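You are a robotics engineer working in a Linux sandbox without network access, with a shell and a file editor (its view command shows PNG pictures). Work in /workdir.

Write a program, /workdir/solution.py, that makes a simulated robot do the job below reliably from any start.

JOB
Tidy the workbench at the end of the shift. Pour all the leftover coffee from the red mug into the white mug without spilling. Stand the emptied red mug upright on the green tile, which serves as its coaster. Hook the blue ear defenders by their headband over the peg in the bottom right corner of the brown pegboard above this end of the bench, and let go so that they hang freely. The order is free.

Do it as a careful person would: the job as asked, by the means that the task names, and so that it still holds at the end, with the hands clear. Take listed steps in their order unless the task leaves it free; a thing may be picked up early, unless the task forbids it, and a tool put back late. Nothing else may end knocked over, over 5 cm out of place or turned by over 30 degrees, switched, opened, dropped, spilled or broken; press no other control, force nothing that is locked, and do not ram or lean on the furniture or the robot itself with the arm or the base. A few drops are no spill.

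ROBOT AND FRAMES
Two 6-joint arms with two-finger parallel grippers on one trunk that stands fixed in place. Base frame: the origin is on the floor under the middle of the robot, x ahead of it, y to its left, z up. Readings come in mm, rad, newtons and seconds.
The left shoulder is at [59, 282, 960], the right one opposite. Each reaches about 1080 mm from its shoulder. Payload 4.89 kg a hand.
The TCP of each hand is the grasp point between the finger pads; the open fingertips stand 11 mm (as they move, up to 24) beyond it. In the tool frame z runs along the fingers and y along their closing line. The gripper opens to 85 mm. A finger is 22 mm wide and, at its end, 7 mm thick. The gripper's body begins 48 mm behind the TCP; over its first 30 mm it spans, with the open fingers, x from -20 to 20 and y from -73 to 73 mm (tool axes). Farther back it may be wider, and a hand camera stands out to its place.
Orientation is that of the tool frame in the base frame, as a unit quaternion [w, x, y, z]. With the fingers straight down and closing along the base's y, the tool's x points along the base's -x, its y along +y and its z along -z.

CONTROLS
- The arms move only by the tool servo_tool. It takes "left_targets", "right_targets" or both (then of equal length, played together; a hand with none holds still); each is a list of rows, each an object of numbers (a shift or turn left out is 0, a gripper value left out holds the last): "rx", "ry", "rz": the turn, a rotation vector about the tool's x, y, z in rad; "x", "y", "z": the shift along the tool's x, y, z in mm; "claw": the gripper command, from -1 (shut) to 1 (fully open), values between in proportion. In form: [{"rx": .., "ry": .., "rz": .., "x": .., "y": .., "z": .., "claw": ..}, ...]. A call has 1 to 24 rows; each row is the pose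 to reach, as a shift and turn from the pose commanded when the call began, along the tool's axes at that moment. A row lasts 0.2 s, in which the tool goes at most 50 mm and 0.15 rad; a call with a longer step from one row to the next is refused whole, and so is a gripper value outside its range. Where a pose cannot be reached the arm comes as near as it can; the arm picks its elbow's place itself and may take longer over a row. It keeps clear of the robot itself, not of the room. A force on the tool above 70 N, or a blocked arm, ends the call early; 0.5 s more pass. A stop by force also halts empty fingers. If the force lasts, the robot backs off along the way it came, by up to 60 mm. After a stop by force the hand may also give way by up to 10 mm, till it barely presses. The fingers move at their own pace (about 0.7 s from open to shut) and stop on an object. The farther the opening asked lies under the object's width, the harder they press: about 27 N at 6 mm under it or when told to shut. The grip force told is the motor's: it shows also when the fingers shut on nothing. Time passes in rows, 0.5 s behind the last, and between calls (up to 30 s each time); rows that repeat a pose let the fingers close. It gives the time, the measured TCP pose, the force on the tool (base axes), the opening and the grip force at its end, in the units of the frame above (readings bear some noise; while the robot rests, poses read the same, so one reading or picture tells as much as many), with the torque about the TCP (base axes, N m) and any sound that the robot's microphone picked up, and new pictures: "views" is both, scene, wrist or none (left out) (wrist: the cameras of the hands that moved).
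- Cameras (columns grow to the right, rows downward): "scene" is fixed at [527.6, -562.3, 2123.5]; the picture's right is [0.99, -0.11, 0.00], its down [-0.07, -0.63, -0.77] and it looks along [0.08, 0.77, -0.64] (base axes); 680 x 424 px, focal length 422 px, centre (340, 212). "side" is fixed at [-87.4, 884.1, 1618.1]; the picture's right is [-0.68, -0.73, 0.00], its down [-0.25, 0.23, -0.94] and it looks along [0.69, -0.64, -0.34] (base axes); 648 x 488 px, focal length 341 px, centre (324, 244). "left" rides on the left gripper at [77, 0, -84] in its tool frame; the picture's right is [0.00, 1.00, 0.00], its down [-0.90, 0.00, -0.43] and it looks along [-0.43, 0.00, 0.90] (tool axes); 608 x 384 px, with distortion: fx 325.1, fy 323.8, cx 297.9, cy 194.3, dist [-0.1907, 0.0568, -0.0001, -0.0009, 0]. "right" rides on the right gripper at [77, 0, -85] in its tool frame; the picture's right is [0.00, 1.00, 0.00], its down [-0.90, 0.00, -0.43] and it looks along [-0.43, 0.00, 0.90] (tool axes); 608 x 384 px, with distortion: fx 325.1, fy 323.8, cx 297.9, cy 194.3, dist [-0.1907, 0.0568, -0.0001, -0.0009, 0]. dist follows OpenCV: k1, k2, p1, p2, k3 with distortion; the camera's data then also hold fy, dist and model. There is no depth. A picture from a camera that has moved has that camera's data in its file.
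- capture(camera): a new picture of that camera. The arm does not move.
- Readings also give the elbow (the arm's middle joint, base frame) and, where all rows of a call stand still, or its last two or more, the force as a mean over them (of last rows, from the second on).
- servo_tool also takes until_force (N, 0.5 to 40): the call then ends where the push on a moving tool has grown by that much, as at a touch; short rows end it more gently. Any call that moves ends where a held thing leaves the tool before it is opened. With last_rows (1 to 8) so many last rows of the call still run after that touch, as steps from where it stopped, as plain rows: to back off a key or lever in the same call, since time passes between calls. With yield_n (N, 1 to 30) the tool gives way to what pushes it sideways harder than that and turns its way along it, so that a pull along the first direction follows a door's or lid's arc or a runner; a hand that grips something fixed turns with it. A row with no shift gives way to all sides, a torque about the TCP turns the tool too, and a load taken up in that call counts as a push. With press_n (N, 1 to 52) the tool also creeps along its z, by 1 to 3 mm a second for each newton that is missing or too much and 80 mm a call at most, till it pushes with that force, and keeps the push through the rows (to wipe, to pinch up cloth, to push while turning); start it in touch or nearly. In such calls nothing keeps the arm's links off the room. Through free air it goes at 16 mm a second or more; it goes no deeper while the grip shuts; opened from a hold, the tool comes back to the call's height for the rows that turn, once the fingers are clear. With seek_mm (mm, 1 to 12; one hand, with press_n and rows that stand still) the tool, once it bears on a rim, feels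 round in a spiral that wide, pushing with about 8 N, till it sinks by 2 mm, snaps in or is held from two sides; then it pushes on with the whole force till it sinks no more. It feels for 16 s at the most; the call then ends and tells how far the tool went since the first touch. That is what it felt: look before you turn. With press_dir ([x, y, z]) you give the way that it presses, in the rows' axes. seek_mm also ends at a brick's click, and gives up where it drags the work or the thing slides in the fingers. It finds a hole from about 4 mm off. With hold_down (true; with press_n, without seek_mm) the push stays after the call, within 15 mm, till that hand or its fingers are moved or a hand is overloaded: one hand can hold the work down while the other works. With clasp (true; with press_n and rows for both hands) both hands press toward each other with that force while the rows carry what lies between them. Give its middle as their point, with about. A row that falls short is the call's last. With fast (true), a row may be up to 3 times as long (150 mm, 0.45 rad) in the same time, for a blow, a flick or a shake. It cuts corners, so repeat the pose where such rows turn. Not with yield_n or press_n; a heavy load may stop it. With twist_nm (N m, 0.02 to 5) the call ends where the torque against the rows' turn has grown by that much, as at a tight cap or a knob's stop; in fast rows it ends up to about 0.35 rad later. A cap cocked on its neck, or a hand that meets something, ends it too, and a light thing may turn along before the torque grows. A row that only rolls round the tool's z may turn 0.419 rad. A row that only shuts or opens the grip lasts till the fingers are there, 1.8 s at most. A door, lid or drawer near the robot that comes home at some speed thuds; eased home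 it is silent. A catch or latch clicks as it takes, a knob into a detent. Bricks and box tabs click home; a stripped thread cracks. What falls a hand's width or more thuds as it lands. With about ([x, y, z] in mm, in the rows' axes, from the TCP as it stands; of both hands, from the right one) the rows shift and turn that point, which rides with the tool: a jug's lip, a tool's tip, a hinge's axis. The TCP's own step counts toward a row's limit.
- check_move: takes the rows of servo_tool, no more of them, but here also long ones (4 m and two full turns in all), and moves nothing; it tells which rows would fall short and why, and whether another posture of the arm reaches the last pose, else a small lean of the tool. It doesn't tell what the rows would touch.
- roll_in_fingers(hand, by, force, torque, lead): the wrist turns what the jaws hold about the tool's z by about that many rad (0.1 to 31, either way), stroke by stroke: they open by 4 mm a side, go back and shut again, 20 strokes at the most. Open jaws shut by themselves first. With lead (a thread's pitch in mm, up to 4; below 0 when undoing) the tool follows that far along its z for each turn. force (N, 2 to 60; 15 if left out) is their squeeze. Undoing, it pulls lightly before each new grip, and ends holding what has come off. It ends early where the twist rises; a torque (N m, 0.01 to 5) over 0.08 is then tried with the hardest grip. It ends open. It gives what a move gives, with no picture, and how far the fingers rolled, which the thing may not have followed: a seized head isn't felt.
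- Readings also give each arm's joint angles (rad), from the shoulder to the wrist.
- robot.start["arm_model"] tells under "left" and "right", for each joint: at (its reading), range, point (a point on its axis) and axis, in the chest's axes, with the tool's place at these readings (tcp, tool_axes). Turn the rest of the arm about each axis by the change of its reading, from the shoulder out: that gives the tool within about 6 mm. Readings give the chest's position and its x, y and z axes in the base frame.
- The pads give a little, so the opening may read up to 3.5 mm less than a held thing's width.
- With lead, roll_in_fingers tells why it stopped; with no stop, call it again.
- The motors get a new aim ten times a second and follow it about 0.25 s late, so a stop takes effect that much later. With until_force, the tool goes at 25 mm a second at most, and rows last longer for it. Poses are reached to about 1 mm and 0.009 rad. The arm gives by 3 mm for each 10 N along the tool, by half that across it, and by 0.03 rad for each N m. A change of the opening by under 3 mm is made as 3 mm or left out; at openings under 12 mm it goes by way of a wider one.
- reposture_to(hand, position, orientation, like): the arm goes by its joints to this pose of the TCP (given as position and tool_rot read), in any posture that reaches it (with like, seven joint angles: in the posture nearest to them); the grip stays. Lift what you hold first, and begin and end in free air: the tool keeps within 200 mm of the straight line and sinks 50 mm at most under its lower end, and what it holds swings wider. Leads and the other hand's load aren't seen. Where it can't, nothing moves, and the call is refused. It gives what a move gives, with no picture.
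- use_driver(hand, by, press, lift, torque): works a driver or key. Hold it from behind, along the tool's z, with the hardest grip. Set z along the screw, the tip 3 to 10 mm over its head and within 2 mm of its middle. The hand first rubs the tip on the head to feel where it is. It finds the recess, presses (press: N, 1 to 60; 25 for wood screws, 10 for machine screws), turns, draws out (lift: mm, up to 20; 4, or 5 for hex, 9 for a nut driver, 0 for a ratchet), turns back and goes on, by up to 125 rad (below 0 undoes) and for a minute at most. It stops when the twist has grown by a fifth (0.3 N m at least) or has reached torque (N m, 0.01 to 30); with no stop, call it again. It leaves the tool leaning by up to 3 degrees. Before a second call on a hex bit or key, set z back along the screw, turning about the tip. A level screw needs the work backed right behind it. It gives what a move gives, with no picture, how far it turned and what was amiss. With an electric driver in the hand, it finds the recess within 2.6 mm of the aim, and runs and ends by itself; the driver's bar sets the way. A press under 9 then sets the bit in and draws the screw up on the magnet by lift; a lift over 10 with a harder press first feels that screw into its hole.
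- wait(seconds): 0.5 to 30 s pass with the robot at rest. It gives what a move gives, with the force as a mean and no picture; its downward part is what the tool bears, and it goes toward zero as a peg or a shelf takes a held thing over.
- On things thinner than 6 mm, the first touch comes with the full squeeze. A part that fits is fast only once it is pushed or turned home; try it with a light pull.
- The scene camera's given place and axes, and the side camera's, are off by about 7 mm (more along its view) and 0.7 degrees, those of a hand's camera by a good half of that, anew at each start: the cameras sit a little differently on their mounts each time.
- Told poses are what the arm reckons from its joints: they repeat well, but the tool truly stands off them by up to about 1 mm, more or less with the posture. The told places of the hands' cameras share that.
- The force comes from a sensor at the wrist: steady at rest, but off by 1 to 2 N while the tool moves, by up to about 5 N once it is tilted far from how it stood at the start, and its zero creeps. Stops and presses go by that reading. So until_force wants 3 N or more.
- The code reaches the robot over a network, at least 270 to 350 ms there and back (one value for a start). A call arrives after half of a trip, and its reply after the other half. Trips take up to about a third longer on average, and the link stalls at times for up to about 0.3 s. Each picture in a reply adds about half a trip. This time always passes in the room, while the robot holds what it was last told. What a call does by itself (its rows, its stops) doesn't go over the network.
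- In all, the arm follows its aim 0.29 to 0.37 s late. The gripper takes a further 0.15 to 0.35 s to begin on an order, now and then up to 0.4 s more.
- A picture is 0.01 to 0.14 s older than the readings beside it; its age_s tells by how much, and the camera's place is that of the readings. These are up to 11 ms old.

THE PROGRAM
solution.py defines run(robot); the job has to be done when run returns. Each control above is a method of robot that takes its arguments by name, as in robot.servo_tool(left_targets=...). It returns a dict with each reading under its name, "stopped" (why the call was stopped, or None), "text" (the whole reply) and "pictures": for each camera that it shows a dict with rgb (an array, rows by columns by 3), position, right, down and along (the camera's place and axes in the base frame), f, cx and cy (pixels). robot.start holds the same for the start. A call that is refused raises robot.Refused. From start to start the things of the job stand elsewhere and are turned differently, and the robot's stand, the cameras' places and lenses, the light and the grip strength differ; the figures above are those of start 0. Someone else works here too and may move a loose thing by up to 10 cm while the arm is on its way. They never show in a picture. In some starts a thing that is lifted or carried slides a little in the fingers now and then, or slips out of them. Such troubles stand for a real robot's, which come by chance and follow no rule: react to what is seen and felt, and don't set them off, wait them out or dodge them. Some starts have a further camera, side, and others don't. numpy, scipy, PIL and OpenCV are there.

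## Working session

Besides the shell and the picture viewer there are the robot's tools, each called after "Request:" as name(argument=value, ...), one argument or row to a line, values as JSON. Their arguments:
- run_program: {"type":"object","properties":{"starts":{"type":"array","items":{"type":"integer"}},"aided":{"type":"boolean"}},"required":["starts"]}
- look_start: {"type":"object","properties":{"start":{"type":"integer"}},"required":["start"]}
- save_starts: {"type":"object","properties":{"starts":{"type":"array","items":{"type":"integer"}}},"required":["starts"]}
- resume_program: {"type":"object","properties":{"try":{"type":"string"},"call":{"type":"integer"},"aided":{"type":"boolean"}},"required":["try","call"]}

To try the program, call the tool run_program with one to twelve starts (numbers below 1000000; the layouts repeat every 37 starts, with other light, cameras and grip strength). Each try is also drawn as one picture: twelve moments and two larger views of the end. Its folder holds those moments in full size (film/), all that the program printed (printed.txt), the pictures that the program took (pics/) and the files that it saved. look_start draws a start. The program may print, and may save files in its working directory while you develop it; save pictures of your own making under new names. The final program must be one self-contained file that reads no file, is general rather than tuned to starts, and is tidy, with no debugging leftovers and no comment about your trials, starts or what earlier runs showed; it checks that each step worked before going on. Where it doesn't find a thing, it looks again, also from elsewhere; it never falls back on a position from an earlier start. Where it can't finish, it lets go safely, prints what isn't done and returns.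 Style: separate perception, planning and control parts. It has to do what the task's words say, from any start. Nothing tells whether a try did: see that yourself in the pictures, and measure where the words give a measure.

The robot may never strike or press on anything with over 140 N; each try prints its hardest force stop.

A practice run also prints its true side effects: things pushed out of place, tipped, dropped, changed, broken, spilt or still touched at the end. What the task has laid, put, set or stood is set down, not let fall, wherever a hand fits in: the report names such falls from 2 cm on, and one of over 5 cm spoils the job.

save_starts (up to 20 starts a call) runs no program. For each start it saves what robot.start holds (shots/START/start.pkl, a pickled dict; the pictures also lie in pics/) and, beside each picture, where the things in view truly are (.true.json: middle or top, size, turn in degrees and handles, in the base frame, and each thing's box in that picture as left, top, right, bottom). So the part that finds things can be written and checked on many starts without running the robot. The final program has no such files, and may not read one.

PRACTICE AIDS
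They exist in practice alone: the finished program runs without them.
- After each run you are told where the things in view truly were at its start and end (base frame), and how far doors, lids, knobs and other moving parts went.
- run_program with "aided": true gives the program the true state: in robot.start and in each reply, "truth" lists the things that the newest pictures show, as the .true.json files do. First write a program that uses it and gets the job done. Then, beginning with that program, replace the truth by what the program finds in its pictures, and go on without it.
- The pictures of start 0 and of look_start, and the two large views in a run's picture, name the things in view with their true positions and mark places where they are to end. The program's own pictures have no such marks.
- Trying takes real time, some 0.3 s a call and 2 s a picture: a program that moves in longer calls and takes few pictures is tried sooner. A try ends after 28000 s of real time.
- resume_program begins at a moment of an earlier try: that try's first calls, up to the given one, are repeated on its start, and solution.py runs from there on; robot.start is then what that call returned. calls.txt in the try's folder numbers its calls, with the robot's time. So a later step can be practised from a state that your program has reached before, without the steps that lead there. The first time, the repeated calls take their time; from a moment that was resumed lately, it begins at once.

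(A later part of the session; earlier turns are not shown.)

```bash
cd /workdir; cat dev/parts/4_control.py; cat dev/debug.py
```

```text
# ======================================================================================
# Control
# ======================================================================================

# The longest step and turn in one row of 0.2 s.
Pace = namedtuple("Pace", "shift turn")
BRISK, STEADY, SLOW, POURING = Pace(38, 7), Pace(18, 3.2), Pace(9, 2), Pace(8, 0.95)
MAX_ROWS, RAMP_ROWS = 24, 4


def timed(path, pace, ramp):
    """Poses along a path, one for each row, split into calls that each start and end softly."""
    distances, angles = apart(path[:-1], path[1:])
    clock = np.r_[0, np.cumsum(np.maximum(distances / pace.shift, angles / pace.turn) + 1e-6)]
    calls = int(np.ceil(clock[-1] / (MAX_ROWS - ramp)))
    for count in range(1, MAX_ROWS + 1):
        rows = np.arange(1, count + 1)
        speeds = np.minimum(np.minimum(rows, rows[::-1]) / (ramp + 1), 1)
        if speeds.sum() >= clock[-1] / calls:
            break
    times = (np.arange(calls)[:, None] + np.cumsum(speeds) / speeds.sum()) / calls * clock[-1]
    times = np.minimum(times.ravel(), clock[-1])
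    poses = shift(np.stack([np.interp(times, clock, values) for values in spot(path).T], 1))
    poses[:, :3, :3] = Slerp(clock, Rotation.from_matrix(path[:, :3, :3]))(times).as_matrix()
    return poses.reshape(calls, count, 4, 4)


class Hand:
    """One arm with its gripper and camera."""

    def __init__(self, robot, side):
        self.robot, self.side = robot, side
        self.reading = robot.start
        self.mount = inv(self.pose) @ camera_pose(robot.start["pictures"][side])
        self.correction, self.gains = np.eye(4), None

    @property
    def pose(self):
        pose = shift(self.reading[f"{self.side}_position"])
        pose[:3, :3] = Rotation.from_quat(np.roll(self.reading[f"{self.side}_tool_rot"], -1)).as_matrix()
        return pose

    @property
    def opening(self):
        return self.reading[f"{self.side}_gripper_width"]

    @property
    def posture(self):
        return PLAIN if self.reading[f"{self.side}_joint angles"][5] > 0 else FLIPPED

    def _order(self, control, **arguments):
        try:
            self.reading = control(**arguments)
        except self.robot.Refused as refusal:
            raise Setback(f"a move was refused: {refusal}") from refusal
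        return self.reading["stopped"]

    def _rows(self, poses):
        steps = inv(self.pose) @ poses
        return [dict(zip(("x", "y", "z", "rx", "ry", "rz"), values))
                for values in np.c_[spot(steps), rotvec(steps)].tolist()]

    def _servo(self, rows, **guard):
        return self._order(self.robot.servo_tool, **{f"{self.side}_targets": rows}, **guard)

    def _follow(self, path, pace, ramp, **guard):
        """Gives the reason if the arm was stopped on the way."""
        for poses in timed(np.vstack([self.pose[None], np.reshape(path, (-1, 4, 4))]), pace, ramp):
            stopped = self._servo(self._rows(poses), **guard)
            if stopped:
                return stopped
            distance, angle = apart(self.pose, poses[-1])
            if distance > 25 or angle > 8:
                raise Setback(f"the {self.side} arm fell short of its aim")
        return None

    def can_follow(self, poses):
        """Whether the robot finds all these poses in reach, one after the other."""
        try:
            return "fall short" not in self.robot.check_move(**{f"{self.side}_targets": self._rows(poses)})["text"]
        except self.robot.Refused:
            return False

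    def move(self, path, pace=BRISK):
        """Follow a path through free air."""
        stopped = self._follow(path, pace, RAMP_ROWS)
        if stopped:
            raise Setback(f"the {self.side} arm was {stopped}")

    def feel(self, path, step, force):
        """Follow a path in short steps till the hand meets this force; tells whether it did."""
        return bool(self._follow(path, Pace(step, 2), 0, until_force=force))

    def reposture(self, joints, pose):
        """Go by the joints to a pose, in the posture nearest to these angles."""
        quaternion = np.roll(Rotation.from_matrix(pose[:3, :3]).as_quat(), 1)
        self._order(self.robot.reposture_to, hand=self.side, position=spot(pose).tolist(),
                    orientation=quaternion.tolist(), like=np.insert(joints, 2, 0).tolist())

    def grip(self, opening):
        self._servo([{"claw": 2 * opening / FULL_OPENING - 1}])

    def pause(self, seconds):
        self.reading = self.robot.wait(seconds=seconds)

    def picture(self):
        return self.robot.capture(camera=self.side)["pictures"][self.side]

    def view(self):
        """What the camera sees now, and the tool's pose at that moment."""
        picture = self.picture()
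        return View(picture, self.correction, self.gains), camera_pose(picture) @ inv(self.mount)




# ---------------------------------------------------------------- development logging
import pickle, time, traceback
np.set_printoptions(precision=1, suppress=True, linewidth=200)
_TRACE = open("trace.txt", "w")
_print = print


def print(*a, **k):
    _print(*a, **k)
    if "file" not in k:
        _say("PRINT", *a)


_LOG, _STATE = [], {"truth": None, "t": 0, "n": 0}


def _say(*a):
    print(f"[{_STATE['t']:.0f}s #{_STATE['n']}]", *a, file=_TRACE, flush=True)


def _p(T):
    return "None" if T is None else f"{spot(T)} yaw {heading(T[:3, 0]):.0f}"


def _true(name):
    th = _STATE["truth"] or []
    key = {RED: "mug", WHITE: "mug", TILE: "subway tile", DEFENDERS: "ear defenders"}.get(name)
    return [t for t in th if t["name"] == key]


def _err(name, T):
    if T is None or not _true(name):
        return ""
    c = placed(T, {RED: [18.5, 0, 47.5], WHITE: [18.5, 0, 47.5], TILE: [0, 0, 4], DEFENDERS: [0, 46.6, 7.7]}[name])[0]
    t = min(_true(name), key=lambda t: norm(t["centre"] - c))
    o = f"ERR {c - t['centre']} yaw {wrapped((heading(T[:3, 0]) - t['yaw']) * (1 + (name == TILE))) / (1 + (name == TILE)):.0f} tilt {t['tilt']}"
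    if name == DEFENDERS:
        o += f" handle@{placed(inv(T), t['handles'][0])[0]}"
    return o


def _pack(v):
    if isinstance(v, View):
        return dict(view=True, picture=v.picture, pose=v.pose, gains=v.gains, hidden=np.packbits(np.isnan(v.maps["white"])))
    if isinstance(v, Load):
        return ("load", v.name, v.grasp)
    if isinstance(v, list):
        return [_pack(x) for x in v]
    return v


def _wrap(name, show):
    f = globals()[name]

    def g(*a):
        t = time.process_time(); r = f(*a)
        _LOG.append(dict(f=name, args=[_pack(x) for x in a], result=r, truth=_STATE["truth"], n=_STATE["n"]))
        _say(name, show(r, *a), f"{time.process_time() - t:.1f}s")
        return r
    globals()[name] = g


_wrap("find", lambda r, v, n, *a: f"{n} {_p(r)} " + ("" if r is None else f"{match(v, EDGES[n], r):.2f} ") + _err(n, r))
_wrap("find_held", lambda r, v, tool, l: "None" if r is None else f"{l.name} {match(v, EDGES[l.name], r):.2f} d {spot(inv(tool) @ r) - spot(inv(l.grasp))} rot {np.degrees(rotvec(inv(tool) @ r @ l.grasp))} " + _err(l.name, r))
_wrap("find_hanging", lambda r, v, peg: "None" if r is None else f"{match(v, EDGES[DEFENDERS], r):.2f} apex {placed(inv(peg) @ r, BAND_APEX * Y)[0]} cups {spot(inv(peg) @ r)} " + _err(DEFENDERS, r))
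_wrap("find_board", lambda r, v: _p(r))
_wrap("fit_board", lambda r, v, b: _p(r)) if 0 else None
_wrap("find_peg", lambda r, v, b: _p(r) + " board " + _p(b))
_wrap("camera_correction", lambda r, *a: "None" if r is None else f"{spot(r)} {np.degrees(rotvec(r))}")
_wrap("has_gone", lambda r, v, n, T: f"{r} {match(v, EDGES[n], fit([v], EDGES[n], T, [SLIDE_X, SLIDE_Y]), 0.1):.2f} seen {np.isfinite(contrasts_along(v, EDGES[n], T)).mean():.2f}")
_wrap("coffee_shows", lambda r, *a: r)


class _Robot:
    def __init__(self, robot):
        self._r, self.start, self.Refused = robot, robot.start, robot.Refused

    def __getattr__(self, name):
        def call(**k):
            r = getattr(self._r, name)(**k)
            _STATE["n"] += 1
            if name == "check_move":
                if "fall short" in r["text"]:
                    _say("   VETO", r["text"][:200])
                return r
            _STATE["t"] = r.get("time_s", _STATE["t"])
            if name == "capture":
                _STATE["truth"] = r.get("truth")
            side = "left" if "left_targets" in k else "right"
            if name == "reposture_to":
                _say("   reposture", k, r[k["hand"] + "_position"], r[k["hand"] + "_joint angles"], r["stopped"])
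            if name == "servo_tool" and (r["stopped"] or "out of reach" in r["text"] or "until_force" in k or "claw" in k[side + "_targets"][0]):
                _say("  ", {x: y for x, y in k.items() if "targets" not in x}, r[side + "_position"], "F", r[side + "_contact_force"], "w", r[side + "_gripper_width"], str(r["stopped"])[:110], [x for x in r["text"].split("\n") if "out of reach" in x])
            return r
        return call


_go = Job.go


def _go2(self, choose, *a):
    t = time.process_time()

    def c(*b):
        plan = choose(*b)
        ch = plan.choice
        if isinstance(ch, np.ndarray):
            ch = f"at {spot(ch)} z {ch[:3, 2].round(2).tolist()}"
        _say("go", self.hand.side, choose.__name__, spot(plan.poses[0]), ch, f"plan {time.process_time() - t:.1f}s")
        return plan
    return _go(self, c, *a)


Job.go = _go2
_run = run


def run(robot):
    try:
        _run(_Robot(robot))
    except Exception:
        print(traceback.format_exc())
    _say("end")
    pickle.dump(_LOG, open("log.pkl", "wb"))
```

```bash
cd /workdir; cat dev/parts/5_job.py
```

```text
# ======================================================================================
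# The job
# ======================================================================================

LOOKOUTS = ((0, 1520), (-35, 1480), (35, 1440), (0, 1400))      # pan and height
SURVEY = ((-370, 230), (-370, -70), (-520, 80), (-220, 80))     # places on the bench, in the room's frame
HELD_WIDTHS = {RED: (72, 81), DEFENDERS: (44, 57)}
APPROACHES = {RED: mug_approach, DEFENDERS: cup_approach}
FIRST_LIFT = 30.0       # enough to see whether a thing comes along
HIGHEST_GRASP = 66.0    # on the mug, for the fingers to stay clear of the coffee
HUNG, POURED, STOOD = "hanging up the ear defenders", "pouring the coffee", "standing the red mug on the tile"


def retried(times, step, *arguments):
    """Run a step till it works, so many times at the most."""
    for _ in range(times - 1):
        try:
            return step(*arguments)
        except Setback as setback:
            print(f"Trying again: {setback}.")
    return step(*arguments)


class Job:
    def __init__(self, robot):
        self.things = {}        # where each thing was last seen at rest
        self.hands = [Hand(robot, side) for side in ("left", "right")]
        self.planners = [Planner(Arm(hand.side, robot.start), self.things, hand.can_follow) for hand in self.hands]
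        self.hand = self.planner = self.peg = self.load = None
        self.load_shows = False
        self.to_do = [HUNG, POURED, STOOD]

    def use(self, index):
        """Make this arm the one that moves."""
        self.hand, self.planner = self.hands[index], self.planners[index]
        self.planner.other_arm = self.planners[1 - index].arm.body(self.hands[1 - index].pose)

    def go(self, choose, *arguments):
        """Have a plan made from where the hand is, and travel to its first pose."""
        plan = choose(self.hand.pose, *arguments)
        self.hand.move(plan.route, STEADY if self.load else BRISK)
        return plan

    def visit(self, choose, *arguments):
        """Travel to a viewpoint if there is a way; tells whether there was."""
        try:
            self.go(choose, *arguments)
        except NoWay:
            return False
        return True

    def set_posture(self, posture):
        """Pass the wrist of the empty hand into this posture."""
        if self.hand.posture != posture:
            self.go(self.planner.approach_flip)
            self.hand.reposture(*self.planner.in_posture(posture).arm.threshold())
            self.planner = self.planner.in_posture(self.hand.posture)
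        if self.hand.posture != posture:
            raise Setback("the wrist did not change its posture")

    # ---- getting to know the place

    def find_workplace(self):
        """Find the pegboard, choose the arm nearer to it and park the other, then find the peg."""
        pictures = [[hand.picture()] for hand in self.hands]
        for planner in self.planners:
            planner.room = None
        for pan, height in LOOKOUTS:
            for index in (0, 1):
                self.use(index)
                if self.visit(self.planner.look_ahead, pan, height):
                    pictures[index].append(self.hand.picture())
            board = find_board([View(picture) for taken in pictures for picture in taken[1:]])
            if board is not None:
                break
        else:
            raise Setback("the pegboard is nowhere to be seen")
        self.note_board(board)
        worker = int(board[1, 3] < 0)
        self.use(1 - worker)
        self.go(self.planner.park)
        self.use(worker)
        self.find_peg(board, pictures[worker])

    def note_board(self, board):
        for planner in self.planners:
            planner.room = shift(-board[2, 3] * Z) @ board

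    def find_peg(self, board, earlier):
        """Find the peg from two or more sides; the same pictures tell how the camera sits."""
        pictures = []
        for aside in (-130, 130, 0, -240, 220, -60):
            if not self.visit(self.planner.look_at_board, placed(board, [0, 100, 220])[0], aside):
                continue
            pictures.append(self.hand.picture())
            correction = camera_correction(earlier + pictures, self.hand.mount) if len(pictures) > 1 else None
            if correction is None:
                continue
            self.hand.correction, self.hand.gains = correction, grey_balance(pictures[0])
            views = [View(picture, correction) for picture in earlier[1:] + pictures]
            board = fit_board(views, board)
            self.note_board(board)
            self.peg = find_peg(views[-len(pictures):], board)
            if self.peg is not None:
                return
        raise Setback("the peg could not be made out")

    # ---- keeping track of the things

    def look(self):
        """A view with the fingers and the load blanked out. It notes how the load lies in the fingers."""
        view, tool = self.hand.view()
        holds_mug = self.load and self.load.name == RED
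        if not holds_mug:
            view.hide(tool, finger_solids(self.hand.opening))
        if self.load:
            self.note_load(view, tool)
        if holds_mug:
            view.hide(tool, finger_solids(self.hand.opening))
            view.hide(tool @ inv(self.load.grasp), MUG_AND_HANDLE)
        return view

    def holds(self, name):
        low, high = HELD_WIDTHS[name]
        return low < self.hand.opening < high

    def note_load(self, view, tool):
        if not self.holds(self.load.name):
            raise Setback(f"the {self.load.name} slipped from the fingers")
        held = find_held(view, tool, self.load)
        self.load_shows = held is not None
        if self.load_shows:
            self.load = Load(self.load.name, inv(held) @ tool)

    def spot_again(self, view, name, share=0.5):
        """Look for a thing round its last place. Gives how far it has moved, or None if it doesn't show."""
        last = self.things[name]
        places = spot(last) * [1, 1, 0] + BENCH_TOP * Z + lattice(120, 60)
        if name == RED and TILE in self.things:
            places = np.vstack([places, coaster(self.things[TILE]) + lattice(30, 60)])
        pose = find(view, name, places, last, share)
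        if pose is None:
            return None
        self.things[name] = pose
        distance, angle = apart(pose, last)
        return distance + (0 if name == TILE else angle)

    def survey(self, names):
        """Look over the bench till these things have been seen."""
        missing = set(names)
        cells = placed(self.planner.room, [*BENCH_AREA.mean(0), BENCH_TOP]) + lattice(480, 60)
        cells = cells[on_bench(placed(inv(self.planner.room), cells), -20)]
        for place in SURVEY:
            if not self.visit(self.planner.look_down, placed(self.planner.room, [*place, BENCH_TOP])[0], 500):
                continue
            view = self.look()
            for name in sorted(missing):
                pose = find(view, name, cells)
                if pose is not None:
                    self.things[name] = pose
                    missing.remove(name)
            if not missing:
                return
        raise Setback(f"not to be seen on the bench: {', '.join(sorted(missing))}")

    def locate(self, name):
        """Make sure of a thing's pose from overhead, searching the bench if it has gone; gives the view."""
        for distance in (300, 340, 280, 380):
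            if name not in self.things:
                self.survey([name])
            self.go(self.planner.look_down, spot(self.things[name]) * [1, 1, 0] + (BENCH_TOP + 60) * Z, distance)
            view = self.look()
            if self.spot_again(view, name) is not None:
                return view
            del self.things[name]
        raise Setback(f"the {name} could not be made out")

    def peek_at(self, name, onward):
        """Make sure of a thing's pose while the red mug is in the hand."""
        last = spot(self.things[name]) + (70 if name == WHITE else 0) * Z
        for offset in (0 * X, -90 * X, 90 * Y, -90 * Y, 90 * X):
            if (self.visit(self.planner.peek, last + offset, self.load, onward)
                    and self.spot_again(self.look(), name) is not None):
                return
        raise Setback(f"the {name} could not be made out")

    # ---- taking and setting down

    def take(self, name, choose, *arguments):
        """Grasp a thing that was just located, following it if it is moved."""
        hand = self.hand
        hand.grip(OPENINGS[name])
        for _ in range(4):
            grasp = self.go(choose, *arguments).choice
            moved = self.spot_again(self.look(), name)
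            if moved is not None and moved < 15:
                hand.move(APPROACHES[name](self.things[name], grasp)[1], STEADY)
                moved = self.spot_again(self.look(), name)
                if moved is not None and moved < 10:
                    break
                hand.move(shift(50 * Z) @ hand.pose, STEADY)
            self.locate(name)
        else:
            raise Setback(f"the {name} could not be lined up with")
        way = APPROACHES[name](self.things[name], grasp)
        hand.feel(way[1:], 5, 5)
        if apart(hand.pose, way[-1])[0] < 7:
            hand.grip(0)
            if self.holds(name):
                self.load = Load(name, inv(self.things[name]) @ hand.pose)
                return
        self.let_go(name, way)
        raise Setback(f"the grasp of the {name} missed")

    def pick_up(self, name, choose, *arguments):
        """Take a thing, see that it comes along with the hand, and lift it clear."""
        self.free_hand()
        view = self.locate(name)
        if WHITE in self.things:
            self.spot_again(view, WHITE)
        self.take(name, choose, *arguments)
        grasp = self.load.grasp
        self.hand.move(shift(FIRST_LIFT * Z) @ self.hand.pose, SLOW)
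        self.look()
        if apart(self.load.grasp, grasp)[0] > 12:
            self.lower_in_place()
            raise Setback(f"the {name} did not come along")
        self.hand.move(shift((LIFT - FIRST_LIFT) * Z) @ self.hand.pose, SLOW)
        self.look()

    def lower_in_place(self):
        """Lower the barely lifted load to where it was taken, and let go."""
        name, grasp = self.load
        above = spot(self.hand.pose @ inv(grasp))[2] - spot(self.things[name])[2]
        self.hand.feel(shift(-(above + 3) * Z) @ self.hand.pose, 2, 4)
        self.let_go(name, APPROACHES[name](self.things[name], grasp))

    def let_go(self, name, way):
        """Open the fingers and back out along the way that they came in."""
        self.hand.grip(OPENINGS[name])
        self.load = None
        self.hand.move(self.hand.pose @ inv(way[-1]) @ way[::-1], Pace(12, 2))

    def set_down(self, rest):
        """Lower the load from above till it bears at this pose, and let go."""
        hand, name = self.hand, self.load.name
        hand.move(shift(55 * Z) @ rest @ self.load.grasp, STEADY)
        self.look()
        tool = rest @ self.load.grasp
        if self.load_shows:
            hand.move(shift(18 * Z) @ tool, SLOW)
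        touched = hand.feel(shift(-14 * Z) @ tool, 2.5, 4)
        self.look()
        height = spot(hand.pose @ inv(self.load.grasp))[2] - spot(rest)[2]
        if not touched or self.load_shows and height > 12:
            hand.move(shift(LIFT * Z) @ tool, SLOW)
            raise Setback(f"the {name} did not come to bear where it should")
        self.things[name] = rest
        self.let_go(name, APPROACHES[name](rest, self.load.grasp))

    def free_hand(self):
        """Put back what the hand still holds, and leave it open above the bench."""
        low = BENCH_TOP + 140 - self.hand.pose[2, 3]
        if low > 5:
            self.hand.move(shift(low * Z) @ self.hand.pose, SLOW)
        if self.load and self.holds(self.load.name):
            self.set_down(self.go(self.planner.put_back, self.load).choice)
        self.load = None
        if self.hand.opening < FULL_OPENING - 2:
            self.hand.grip(FULL_OPENING)

    # ---- the ear defenders

    def hook_on(self):
        """Bring the headband over the prongs, by feeling for the board, and lower it till it bears."""
        hand, inward = self.hand, self.peg[:3, 0]
        presented = presenting(self.peg, *self.go(self.planner.hang, self.peg, self.load).choice)
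        for distance in (75, 30):
            self.look()
            hand.move(shift(-distance * inward) @ presented @ self.load.grasp, SLOW)
        touched = hand.feel(shift(15 * inward) @ presented @ self.load.grasp, 3, 6)
        self.look()
        if touched and self.lower_onto_prongs():
            return
        self.look()
        hand.move(shift(max(0, PRONG_TIP + 32 - self.headband()[0][2]) * Z - 4 * inward) @ hand.pose, SLOW)
        hand.feel(shift(-100 * inward) @ hand.pose, 5, 6)
        raise Setback("the headband did not come to bear on the peg")

    def headband(self):
        """The held headband's apex in the peg's frame, and how far the ear defenders reach along its x."""
        held = inv(self.peg) @ self.hand.pose @ inv(self.load.grasp)
        solid = placed_balls(held, DEFENDER_BALLS)
        return placed(held, BAND_APEX * Y)[0], (solid[:, 0] + solid[:, 3]).max()

    def lower_onto_prongs(self):
        """From touching the board, centre the headband over the prongs and lower it; tells if it bears there."""
        apex, board = self.headband()
        if board < -15:
            return False
        clear = max(2, PRONG_REACH / 2 - (board - apex[0]))
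        above = shift(self.peg[:3, :3] @ [-clear, -apex[1], 0]) @ self.hand.pose
        self.hand.move(above, SLOW)
        touched = self.hand.feel(shift(-(apex[2] + 16) * Z) @ above, 3, 4)
        self.look()
        return touched and self.headband()[0][2] < PRONG_TIP / 2

    def hang_defenders(self):
        retried(3, self.pick_up, DEFENDERS, self.planner.pick_defenders, self.peg)
        retried(3, self.hook_on)
        self.let_go(DEFENDERS, shift(np.outer((100, 0), -self.hand.pose[:3, 2])) @ self.hand.pose)
        del self.things[DEFENDERS]
        for aside in (None, -60, 60, -160):
            if aside and not self.visit(self.planner.look_at_board, spot(hanging(self.peg)), aside):
                continue
            if find_hanging(self.look(), self.peg) is not None:
                self.things[DEFENDERS] = hanging(self.peg)
                self.to_do.remove(HUNG)
                return
        raise Setback("the ear defenders don't hang on the peg")

    # ---- the mug

    def turn_mug(self):
        """Turn the red mug where it stands, if its handle is in the way of a grasp from the side."""
        self.locate(RED)
        angle = self.planner.mug_turn()
        if angle == 0:
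            return
        self.take(RED, self.planner.pick_to_turn, angle)
        self.hand.move(turning(self.things[RED], self.load.grasp, angle), STEADY)
        self.things[RED] = self.things[RED] @ turn(Z, angle)
        self.lower_in_place()

    def check_hold(self):
        """Make sure that the red mug, as last seen, lies in the fingers so that it can be poured."""
        if not self.load_shows:
            raise Setback("the red mug doesn't show in the fingers")
        if self.load.grasp[2, 3] > HIGHEST_GRASP:
            raise Setback("the red mug has slid too far down in the fingers")

    def check_aim(self):
        """Make sure that the white mug still stands under the lip; its rim doesn't show against the roll."""
        view = self.look()
        if ROLL in self.things:
            view.hide(self.things[ROLL], [ROLL_SOLID])
        if has_gone(view, WHITE, self.things[WHITE]):
            raise Setback("the white mug is no longer under the lip")
        self.check_hold()

    def drain(self, lip):
        """Hold the mug tipped till no more coffee shows in it."""
        for _ in range(4):
            self.hand.pause(2)
            view, tool = self.hand.view()
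            if not coffee_shows(view, tool @ inv(self.load.grasp), lip):
                return
        raise Setback("coffee still shows in the red mug")

    def pour(self):
        """Tip the red mug over the white one in stages, minding how it lies in the fingers, and right it."""
        self.check_hold()
        self.peek_at(WHITE, self.planner.pour(self.hand.pose, self.load).poses[0])
        self.check_hold()
        direction, lip = self.go(self.planner.pour, self.load).choice
        tilt = PEEK_TILT

        def tip(goal, pace):
            nonlocal tilt
            tilts = np.linspace(tilt, goal, 20)
            self.hand.move(pouring(self.things[WHITE], self.load.grasp, direction, lip, tilts), pace)
            tilt = goal

        self.check_aim()
        try:
            tip(POUR_FROM, STEADY)
            self.check_aim()
            for stage in np.linspace(POUR_FROM, POUR_TO, 5)[1:]:
                tip(stage, POURING)
                self.look()
                self.check_hold()
            self.drain(lip)
        finally:
            if self.holds(RED):
                tip(PEEK_TILT, STEADY)
        self.to_do.remove(POURED)

    def stand_mug(self):
        """Stand the held mug in the middle of the tile, and see that it stands there."""
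        self.peek_at(TILE, self.planner.stand(self.hand.pose, coaster(self.things[TILE]), self.load).poses[0])
        foot = coaster(self.things[TILE])
        self.set_down(resting(RED, foot, self.go(self.planner.stand, foot, self.load).choice))
        view = self.locate(RED)
        view.hide(self.things[RED], MUG_AND_HANDLE)
        if self.spot_again(view, TILE, 0.3) is None:
            del self.things[TILE]
            raise Setback("the tile doesn't show under the red mug")
        if norm(spot(self.things[RED]) - coaster(self.things[TILE])) > 15:
            raise Setback("the red mug doesn't stand in the middle of the tile")
        self.to_do.remove(STOOD)

    def empty_and_stand_mug(self):
        self.free_hand()
        self.set_posture(PLAIN)
        if TILE not in self.things:
            self.survey([TILE])
        self.locate(WHITE)
        if POURED in self.to_do:
            self.turn_mug()
            self.set_posture(FLIPPED)
            retried(4, self.pick_up, RED, self.planner.pick_to_pour)
            self.pour()
        else:
            retried(4, self.pick_up, RED, self.planner.pick_to_stand)
        self.stand_mug()


def attempt(times, step, *arguments):
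    """Run a step that the job can go on without; tells whether it worked."""
    try:
        retried(times, step, *arguments)
    except Setback as setback:
        print(f"Giving up on this step: {setback}.")
        return False
    return True


def run(robot):
    job = Job(robot)
    if attempt(2, job.find_workplace):
        attempt(1, job.survey, [RED, WHITE, TILE, DEFENDERS, ROLL])
        attempt(4, job.hang_defenders)
        attempt(6, job.empty_and_stand_mug)
        attempt(2, job.free_hand)
    print(f"Not done: {'; '.join(job.to_do)}." if job.to_do else "All done.")
```

Request:
run_program(
  starts=[2,8,19,34,36],
  aided=true,
)

```text
start 2: the program ran to its end; ended at 279 s after 129 calls; force stops 0; side effects: none; picture: runs/027_start2/film.png
truly, at the start (base frame, mm): mug middle [420.0, 118.0, 907.0], turned 100.0 degrees; mug middle [504.0, 343.0, 907.0], turned 68.0 degrees; subway tile middle [724.0, 146.0, 864.0], turned 106.0 degrees; ear defenders middle [426.0, 535.0, 901.0], turned 51.0 degrees; bottom right south pegboard hook top [995.0, 382.0, 1602.0], turned -90.0 degrees; dust mask middle [691.0, -413.0, 1228.0], turned -94.0 degrees; safety goggles middle [884.0, -447.0, 1233.0], turned -84.0 degrees; dust mask middle [737.0, -189.0, 862.0], turned -80.0 degrees
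truly, at the end (base frame, mm): mug middle [735.0, 135.0, 915.0], turned -39.0 degrees; mug middle [504.0, 343.0, 907.0], turned 68.0 degrees; subway tile middle [724.0, 146.0, 864.0], turned 106.0 degrees; ear defenders middle [982.0, 385.0, 1518.0], turned -90.0 degrees; bottom right south pegboard hook top [995.0, 382.0, 1602.0], turned -90.0 degrees; edge banding roll middle [900.0, 300.0, 871.0], turned -90.0 degrees; dust mask middle [691.0, -413.0, 1228.0], turned -94.0 degrees; dust mask middle [737.0, -189.0, 862.0], turned -80.0 degrees
truly, parts that move: edge iron switch slides from 0 (shut) to 12 (open) mm: 0 at the start, 0 to 0 on the way, 0 at the end
All done.

start 8: the program ran to its end; ended at 381 s after 214 calls; force stops 0; side effects: spilled 3 ml or g; something was spilt; picture: runs/027_start8/film.png
truly, at the start (base frame, mm): mug middle [431.0, -217.0, 907.0], turned -13.0 degrees; mug middle [659.0, -241.0, 907.0], turned -33.0 degrees; subway tile middle [554.0, -396.0, 864.0], turned -54.0 degrees; ear defenders middle [598.0, 2.0, 901.0], turned -148.0 degrees; bottom right south pegboard hook top [973.0, -433.0, 1602.0], turned -135.0 degrees; edge banding roll middle [754.0, -378.0, 871.0], turned -135.0 degrees
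truly, at the end (base frame, mm): mug middle [429.0, -219.0, 907.0], turned -19.0 degrees; mug middle [659.0, -241.0, 907.0], turned -33.0 degrees; subway tile middle [554.0, -396.0, 864.0], turned -54.0 degrees; ear defenders middle [966.0, -424.0, 1518.0], turned -135.0 degrees; bottom right south pegboard hook top [973.0, -433.0, 1602.0], turned -135.0 degrees; edge banding roll middle [754.0, -378.0, 871.0], turned -135.0 degrees
Trying again: there is no clear way to stand the mug.
Trying again: there is no clear way to the red mug.
Trying again: there is no clear way to the red mug.
Trying again: there is no clear way to the red mug.
Trying again: there is no clear way to the red mug.
Trying again: there is no clear way to the red mug.
Trying again: there is no clear way to the red mug.
Trying again: there is no clear way to the red mug.
Trying again: there is no clear way to the red mug.
Trying again: there is no clear way to the red mug.
Trying again: there is no clear way to the red mug.
Trying again: there is no clear way to the red mug.
Trying again: there is no clear way to the red mug.
Trying again: there is no clear way to the red mug.
Trying again: there is no clear way to the red mug.
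Trying again: there is no clear way to the red mug.
Trying again: there is no clear way to the red mug.
Trying again: there is no clear way to the red mug.
Trying again: there is no clear way to the red mug.
Trying again: there is no clear way to the red mug.
Giving up on this step: there is no clear way to the red mug.
Not done: standing the red mug on the tile.

start 19: the program ran to its end; ended at 366 s after 177 calls; force stops 0; side effects: spilled 4 ml or g; something was spilt; picture: runs/027_start19/film.png
truly, at the start (base frame, mm): mug middle [371.0, -272.0, 907.0], turned -145.0 degrees; mug middle [757.0, -273.0, 907.0], turned 137.0 degrees; subway tile middle [496.0, -367.0, 864.0], turned -64.0 degrees; ear defenders middle [582.0, -67.0, 901.0], turned -7.0 degrees; bottom right south pegboard hook top [973.0, -504.0, 1602.0], turned -135.0 degrees
truly, at the end (base frame, mm): mug middle [511.0, -375.0, 915.0], turned -44.0 degrees; mug middle [757.0, -273.0, 907.0], turned 137.0 degrees; subway tile middle [496.0, -367.0, 864.0], turned -64.0 degrees; ear defenders middle [965.0, -495.0, 1518.0], turned -134.0 degrees; bottom right south pegboard hook top [973.0, -504.0, 1602.0], turned -135.0 degrees
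Trying again: there is no clear way to a viewpoint.
Trying again: the red mug has slid too far down in the fingers.
Trying again: the right arm was stopped in row 7 (right hand): the held thing left the tool; the commanded pose is now the measured one.
All done.

start 34: the program ran to its end; ended at 296 s after 144 calls; force stops 0; side effects: none; picture: runs/027_start34/film.png
truly, at the start (base frame, mm): mug middle [397.0, 119.0, 907.0], turned 87.0 degrees; mug middle [701.0, 147.0, 907.0], turned -164.0 degrees; subway tile middle [930.0, 108.0, 864.0], turned -33.0 degrees; ear defenders middle [428.0, 393.0, 901.0], turned 112.0 degrees; bottom right south pegboard hook top [995.0, 382.0, 1602.0], turned -90.0 degrees; dust mask middle [691.0, -413.0, 1228.0], turned -94.0 degrees; safety goggles middle [884.0, -447.0, 1233.0], turned -84.0 degrees; dust mask middle [737.0, -189.0, 862.0], turned -80.0 degrees
truly, at the end (base frame, mm): mug middle [945.0, 97.0, 915.0], turned -38.0 degrees; mug middle [701.0, 147.0, 907.0], turned -164.0 degrees; subway tile middle [930.0, 108.0, 864.0], turned -34.0 degrees; ear defenders middle [982.0, 386.0, 1518.0], turned -90.0 degrees; bottom right south pegboard hook top [995.0, 382.0, 1602.0], turned -90.0 degrees; edge banding roll middle [934.0, 300.0, 871.0], turned -90.0 degrees; dust mask middle [691.0, -413.0, 1228.0], turned -94.0 degrees; dust mask middle [737.0, -189.0, 862.0], turned -80.0 degrees; edge iron plug middle [962.0, 550.0, 1030.0], turned -90.0 degrees; safety goggles middle [923.0, -233.0, 868.0], turned -95.0 degrees
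truly, parts that move: edge iron switch slides from 0 (shut) to 12 (open) mm: 0 at the start, 0 to 0 on the way, 0 at the end
All done.

start 36: the program ran to its end; ended at 246 s after 116 calls; force stops 0; side effects: none; picture: runs/027_start36/film.png
truly, at the start (base frame, mm): mug middle [437.0, 177.0, 907.0], turned -92.0 degrees; mug middle [677.0, 261.0, 907.0], turned -174.0 degrees; subway tile middle [786.0, 96.0, 864.0], turned -17.0 degrees; ear defenders middle [425.0, 409.0, 901.0], turned -63.0 degrees; bottom right south pegboard hook top [995.0, 332.0, 1602.0], turned -90.0 degrees; dust mask middle [691.0, -463.0, 1228.0], turned -94.0 degrees; safety goggles middle [884.0, -497.0, 1233.0], turned -84.0 degrees; dust mask middle [737.0, -239.0, 862.0], turned -80.0 degrees
truly, at the end (base frame, mm): mug middle [795.0, 79.0, 915.0], turned -63.0 degrees; mug middle [677.0, 261.0, 907.0], turned -174.0 degrees; subway tile middle [786.0, 96.0, 864.0], turned -17.0 degrees; ear defenders middle [982.0, 335.0, 1518.0], turned -90.0 degrees; bottom right south pegboard hook top [995.0, 332.0, 1602.0], turned -90.0 degrees; edge banding roll middle [843.0, 250.0, 871.0], turned -90.0 degrees; dust mask middle [691.0, -463.0, 1228.0], turned -94.0 degrees; dust mask middle [737.0, -239.0, 862.0], turned -80.0 degrees
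truly, parts that move: edge iron switch slides from 0 (shut) to 12 (open) mm: 0 at the start, 0 to 0 on the way, 0 at the end
All done.
```

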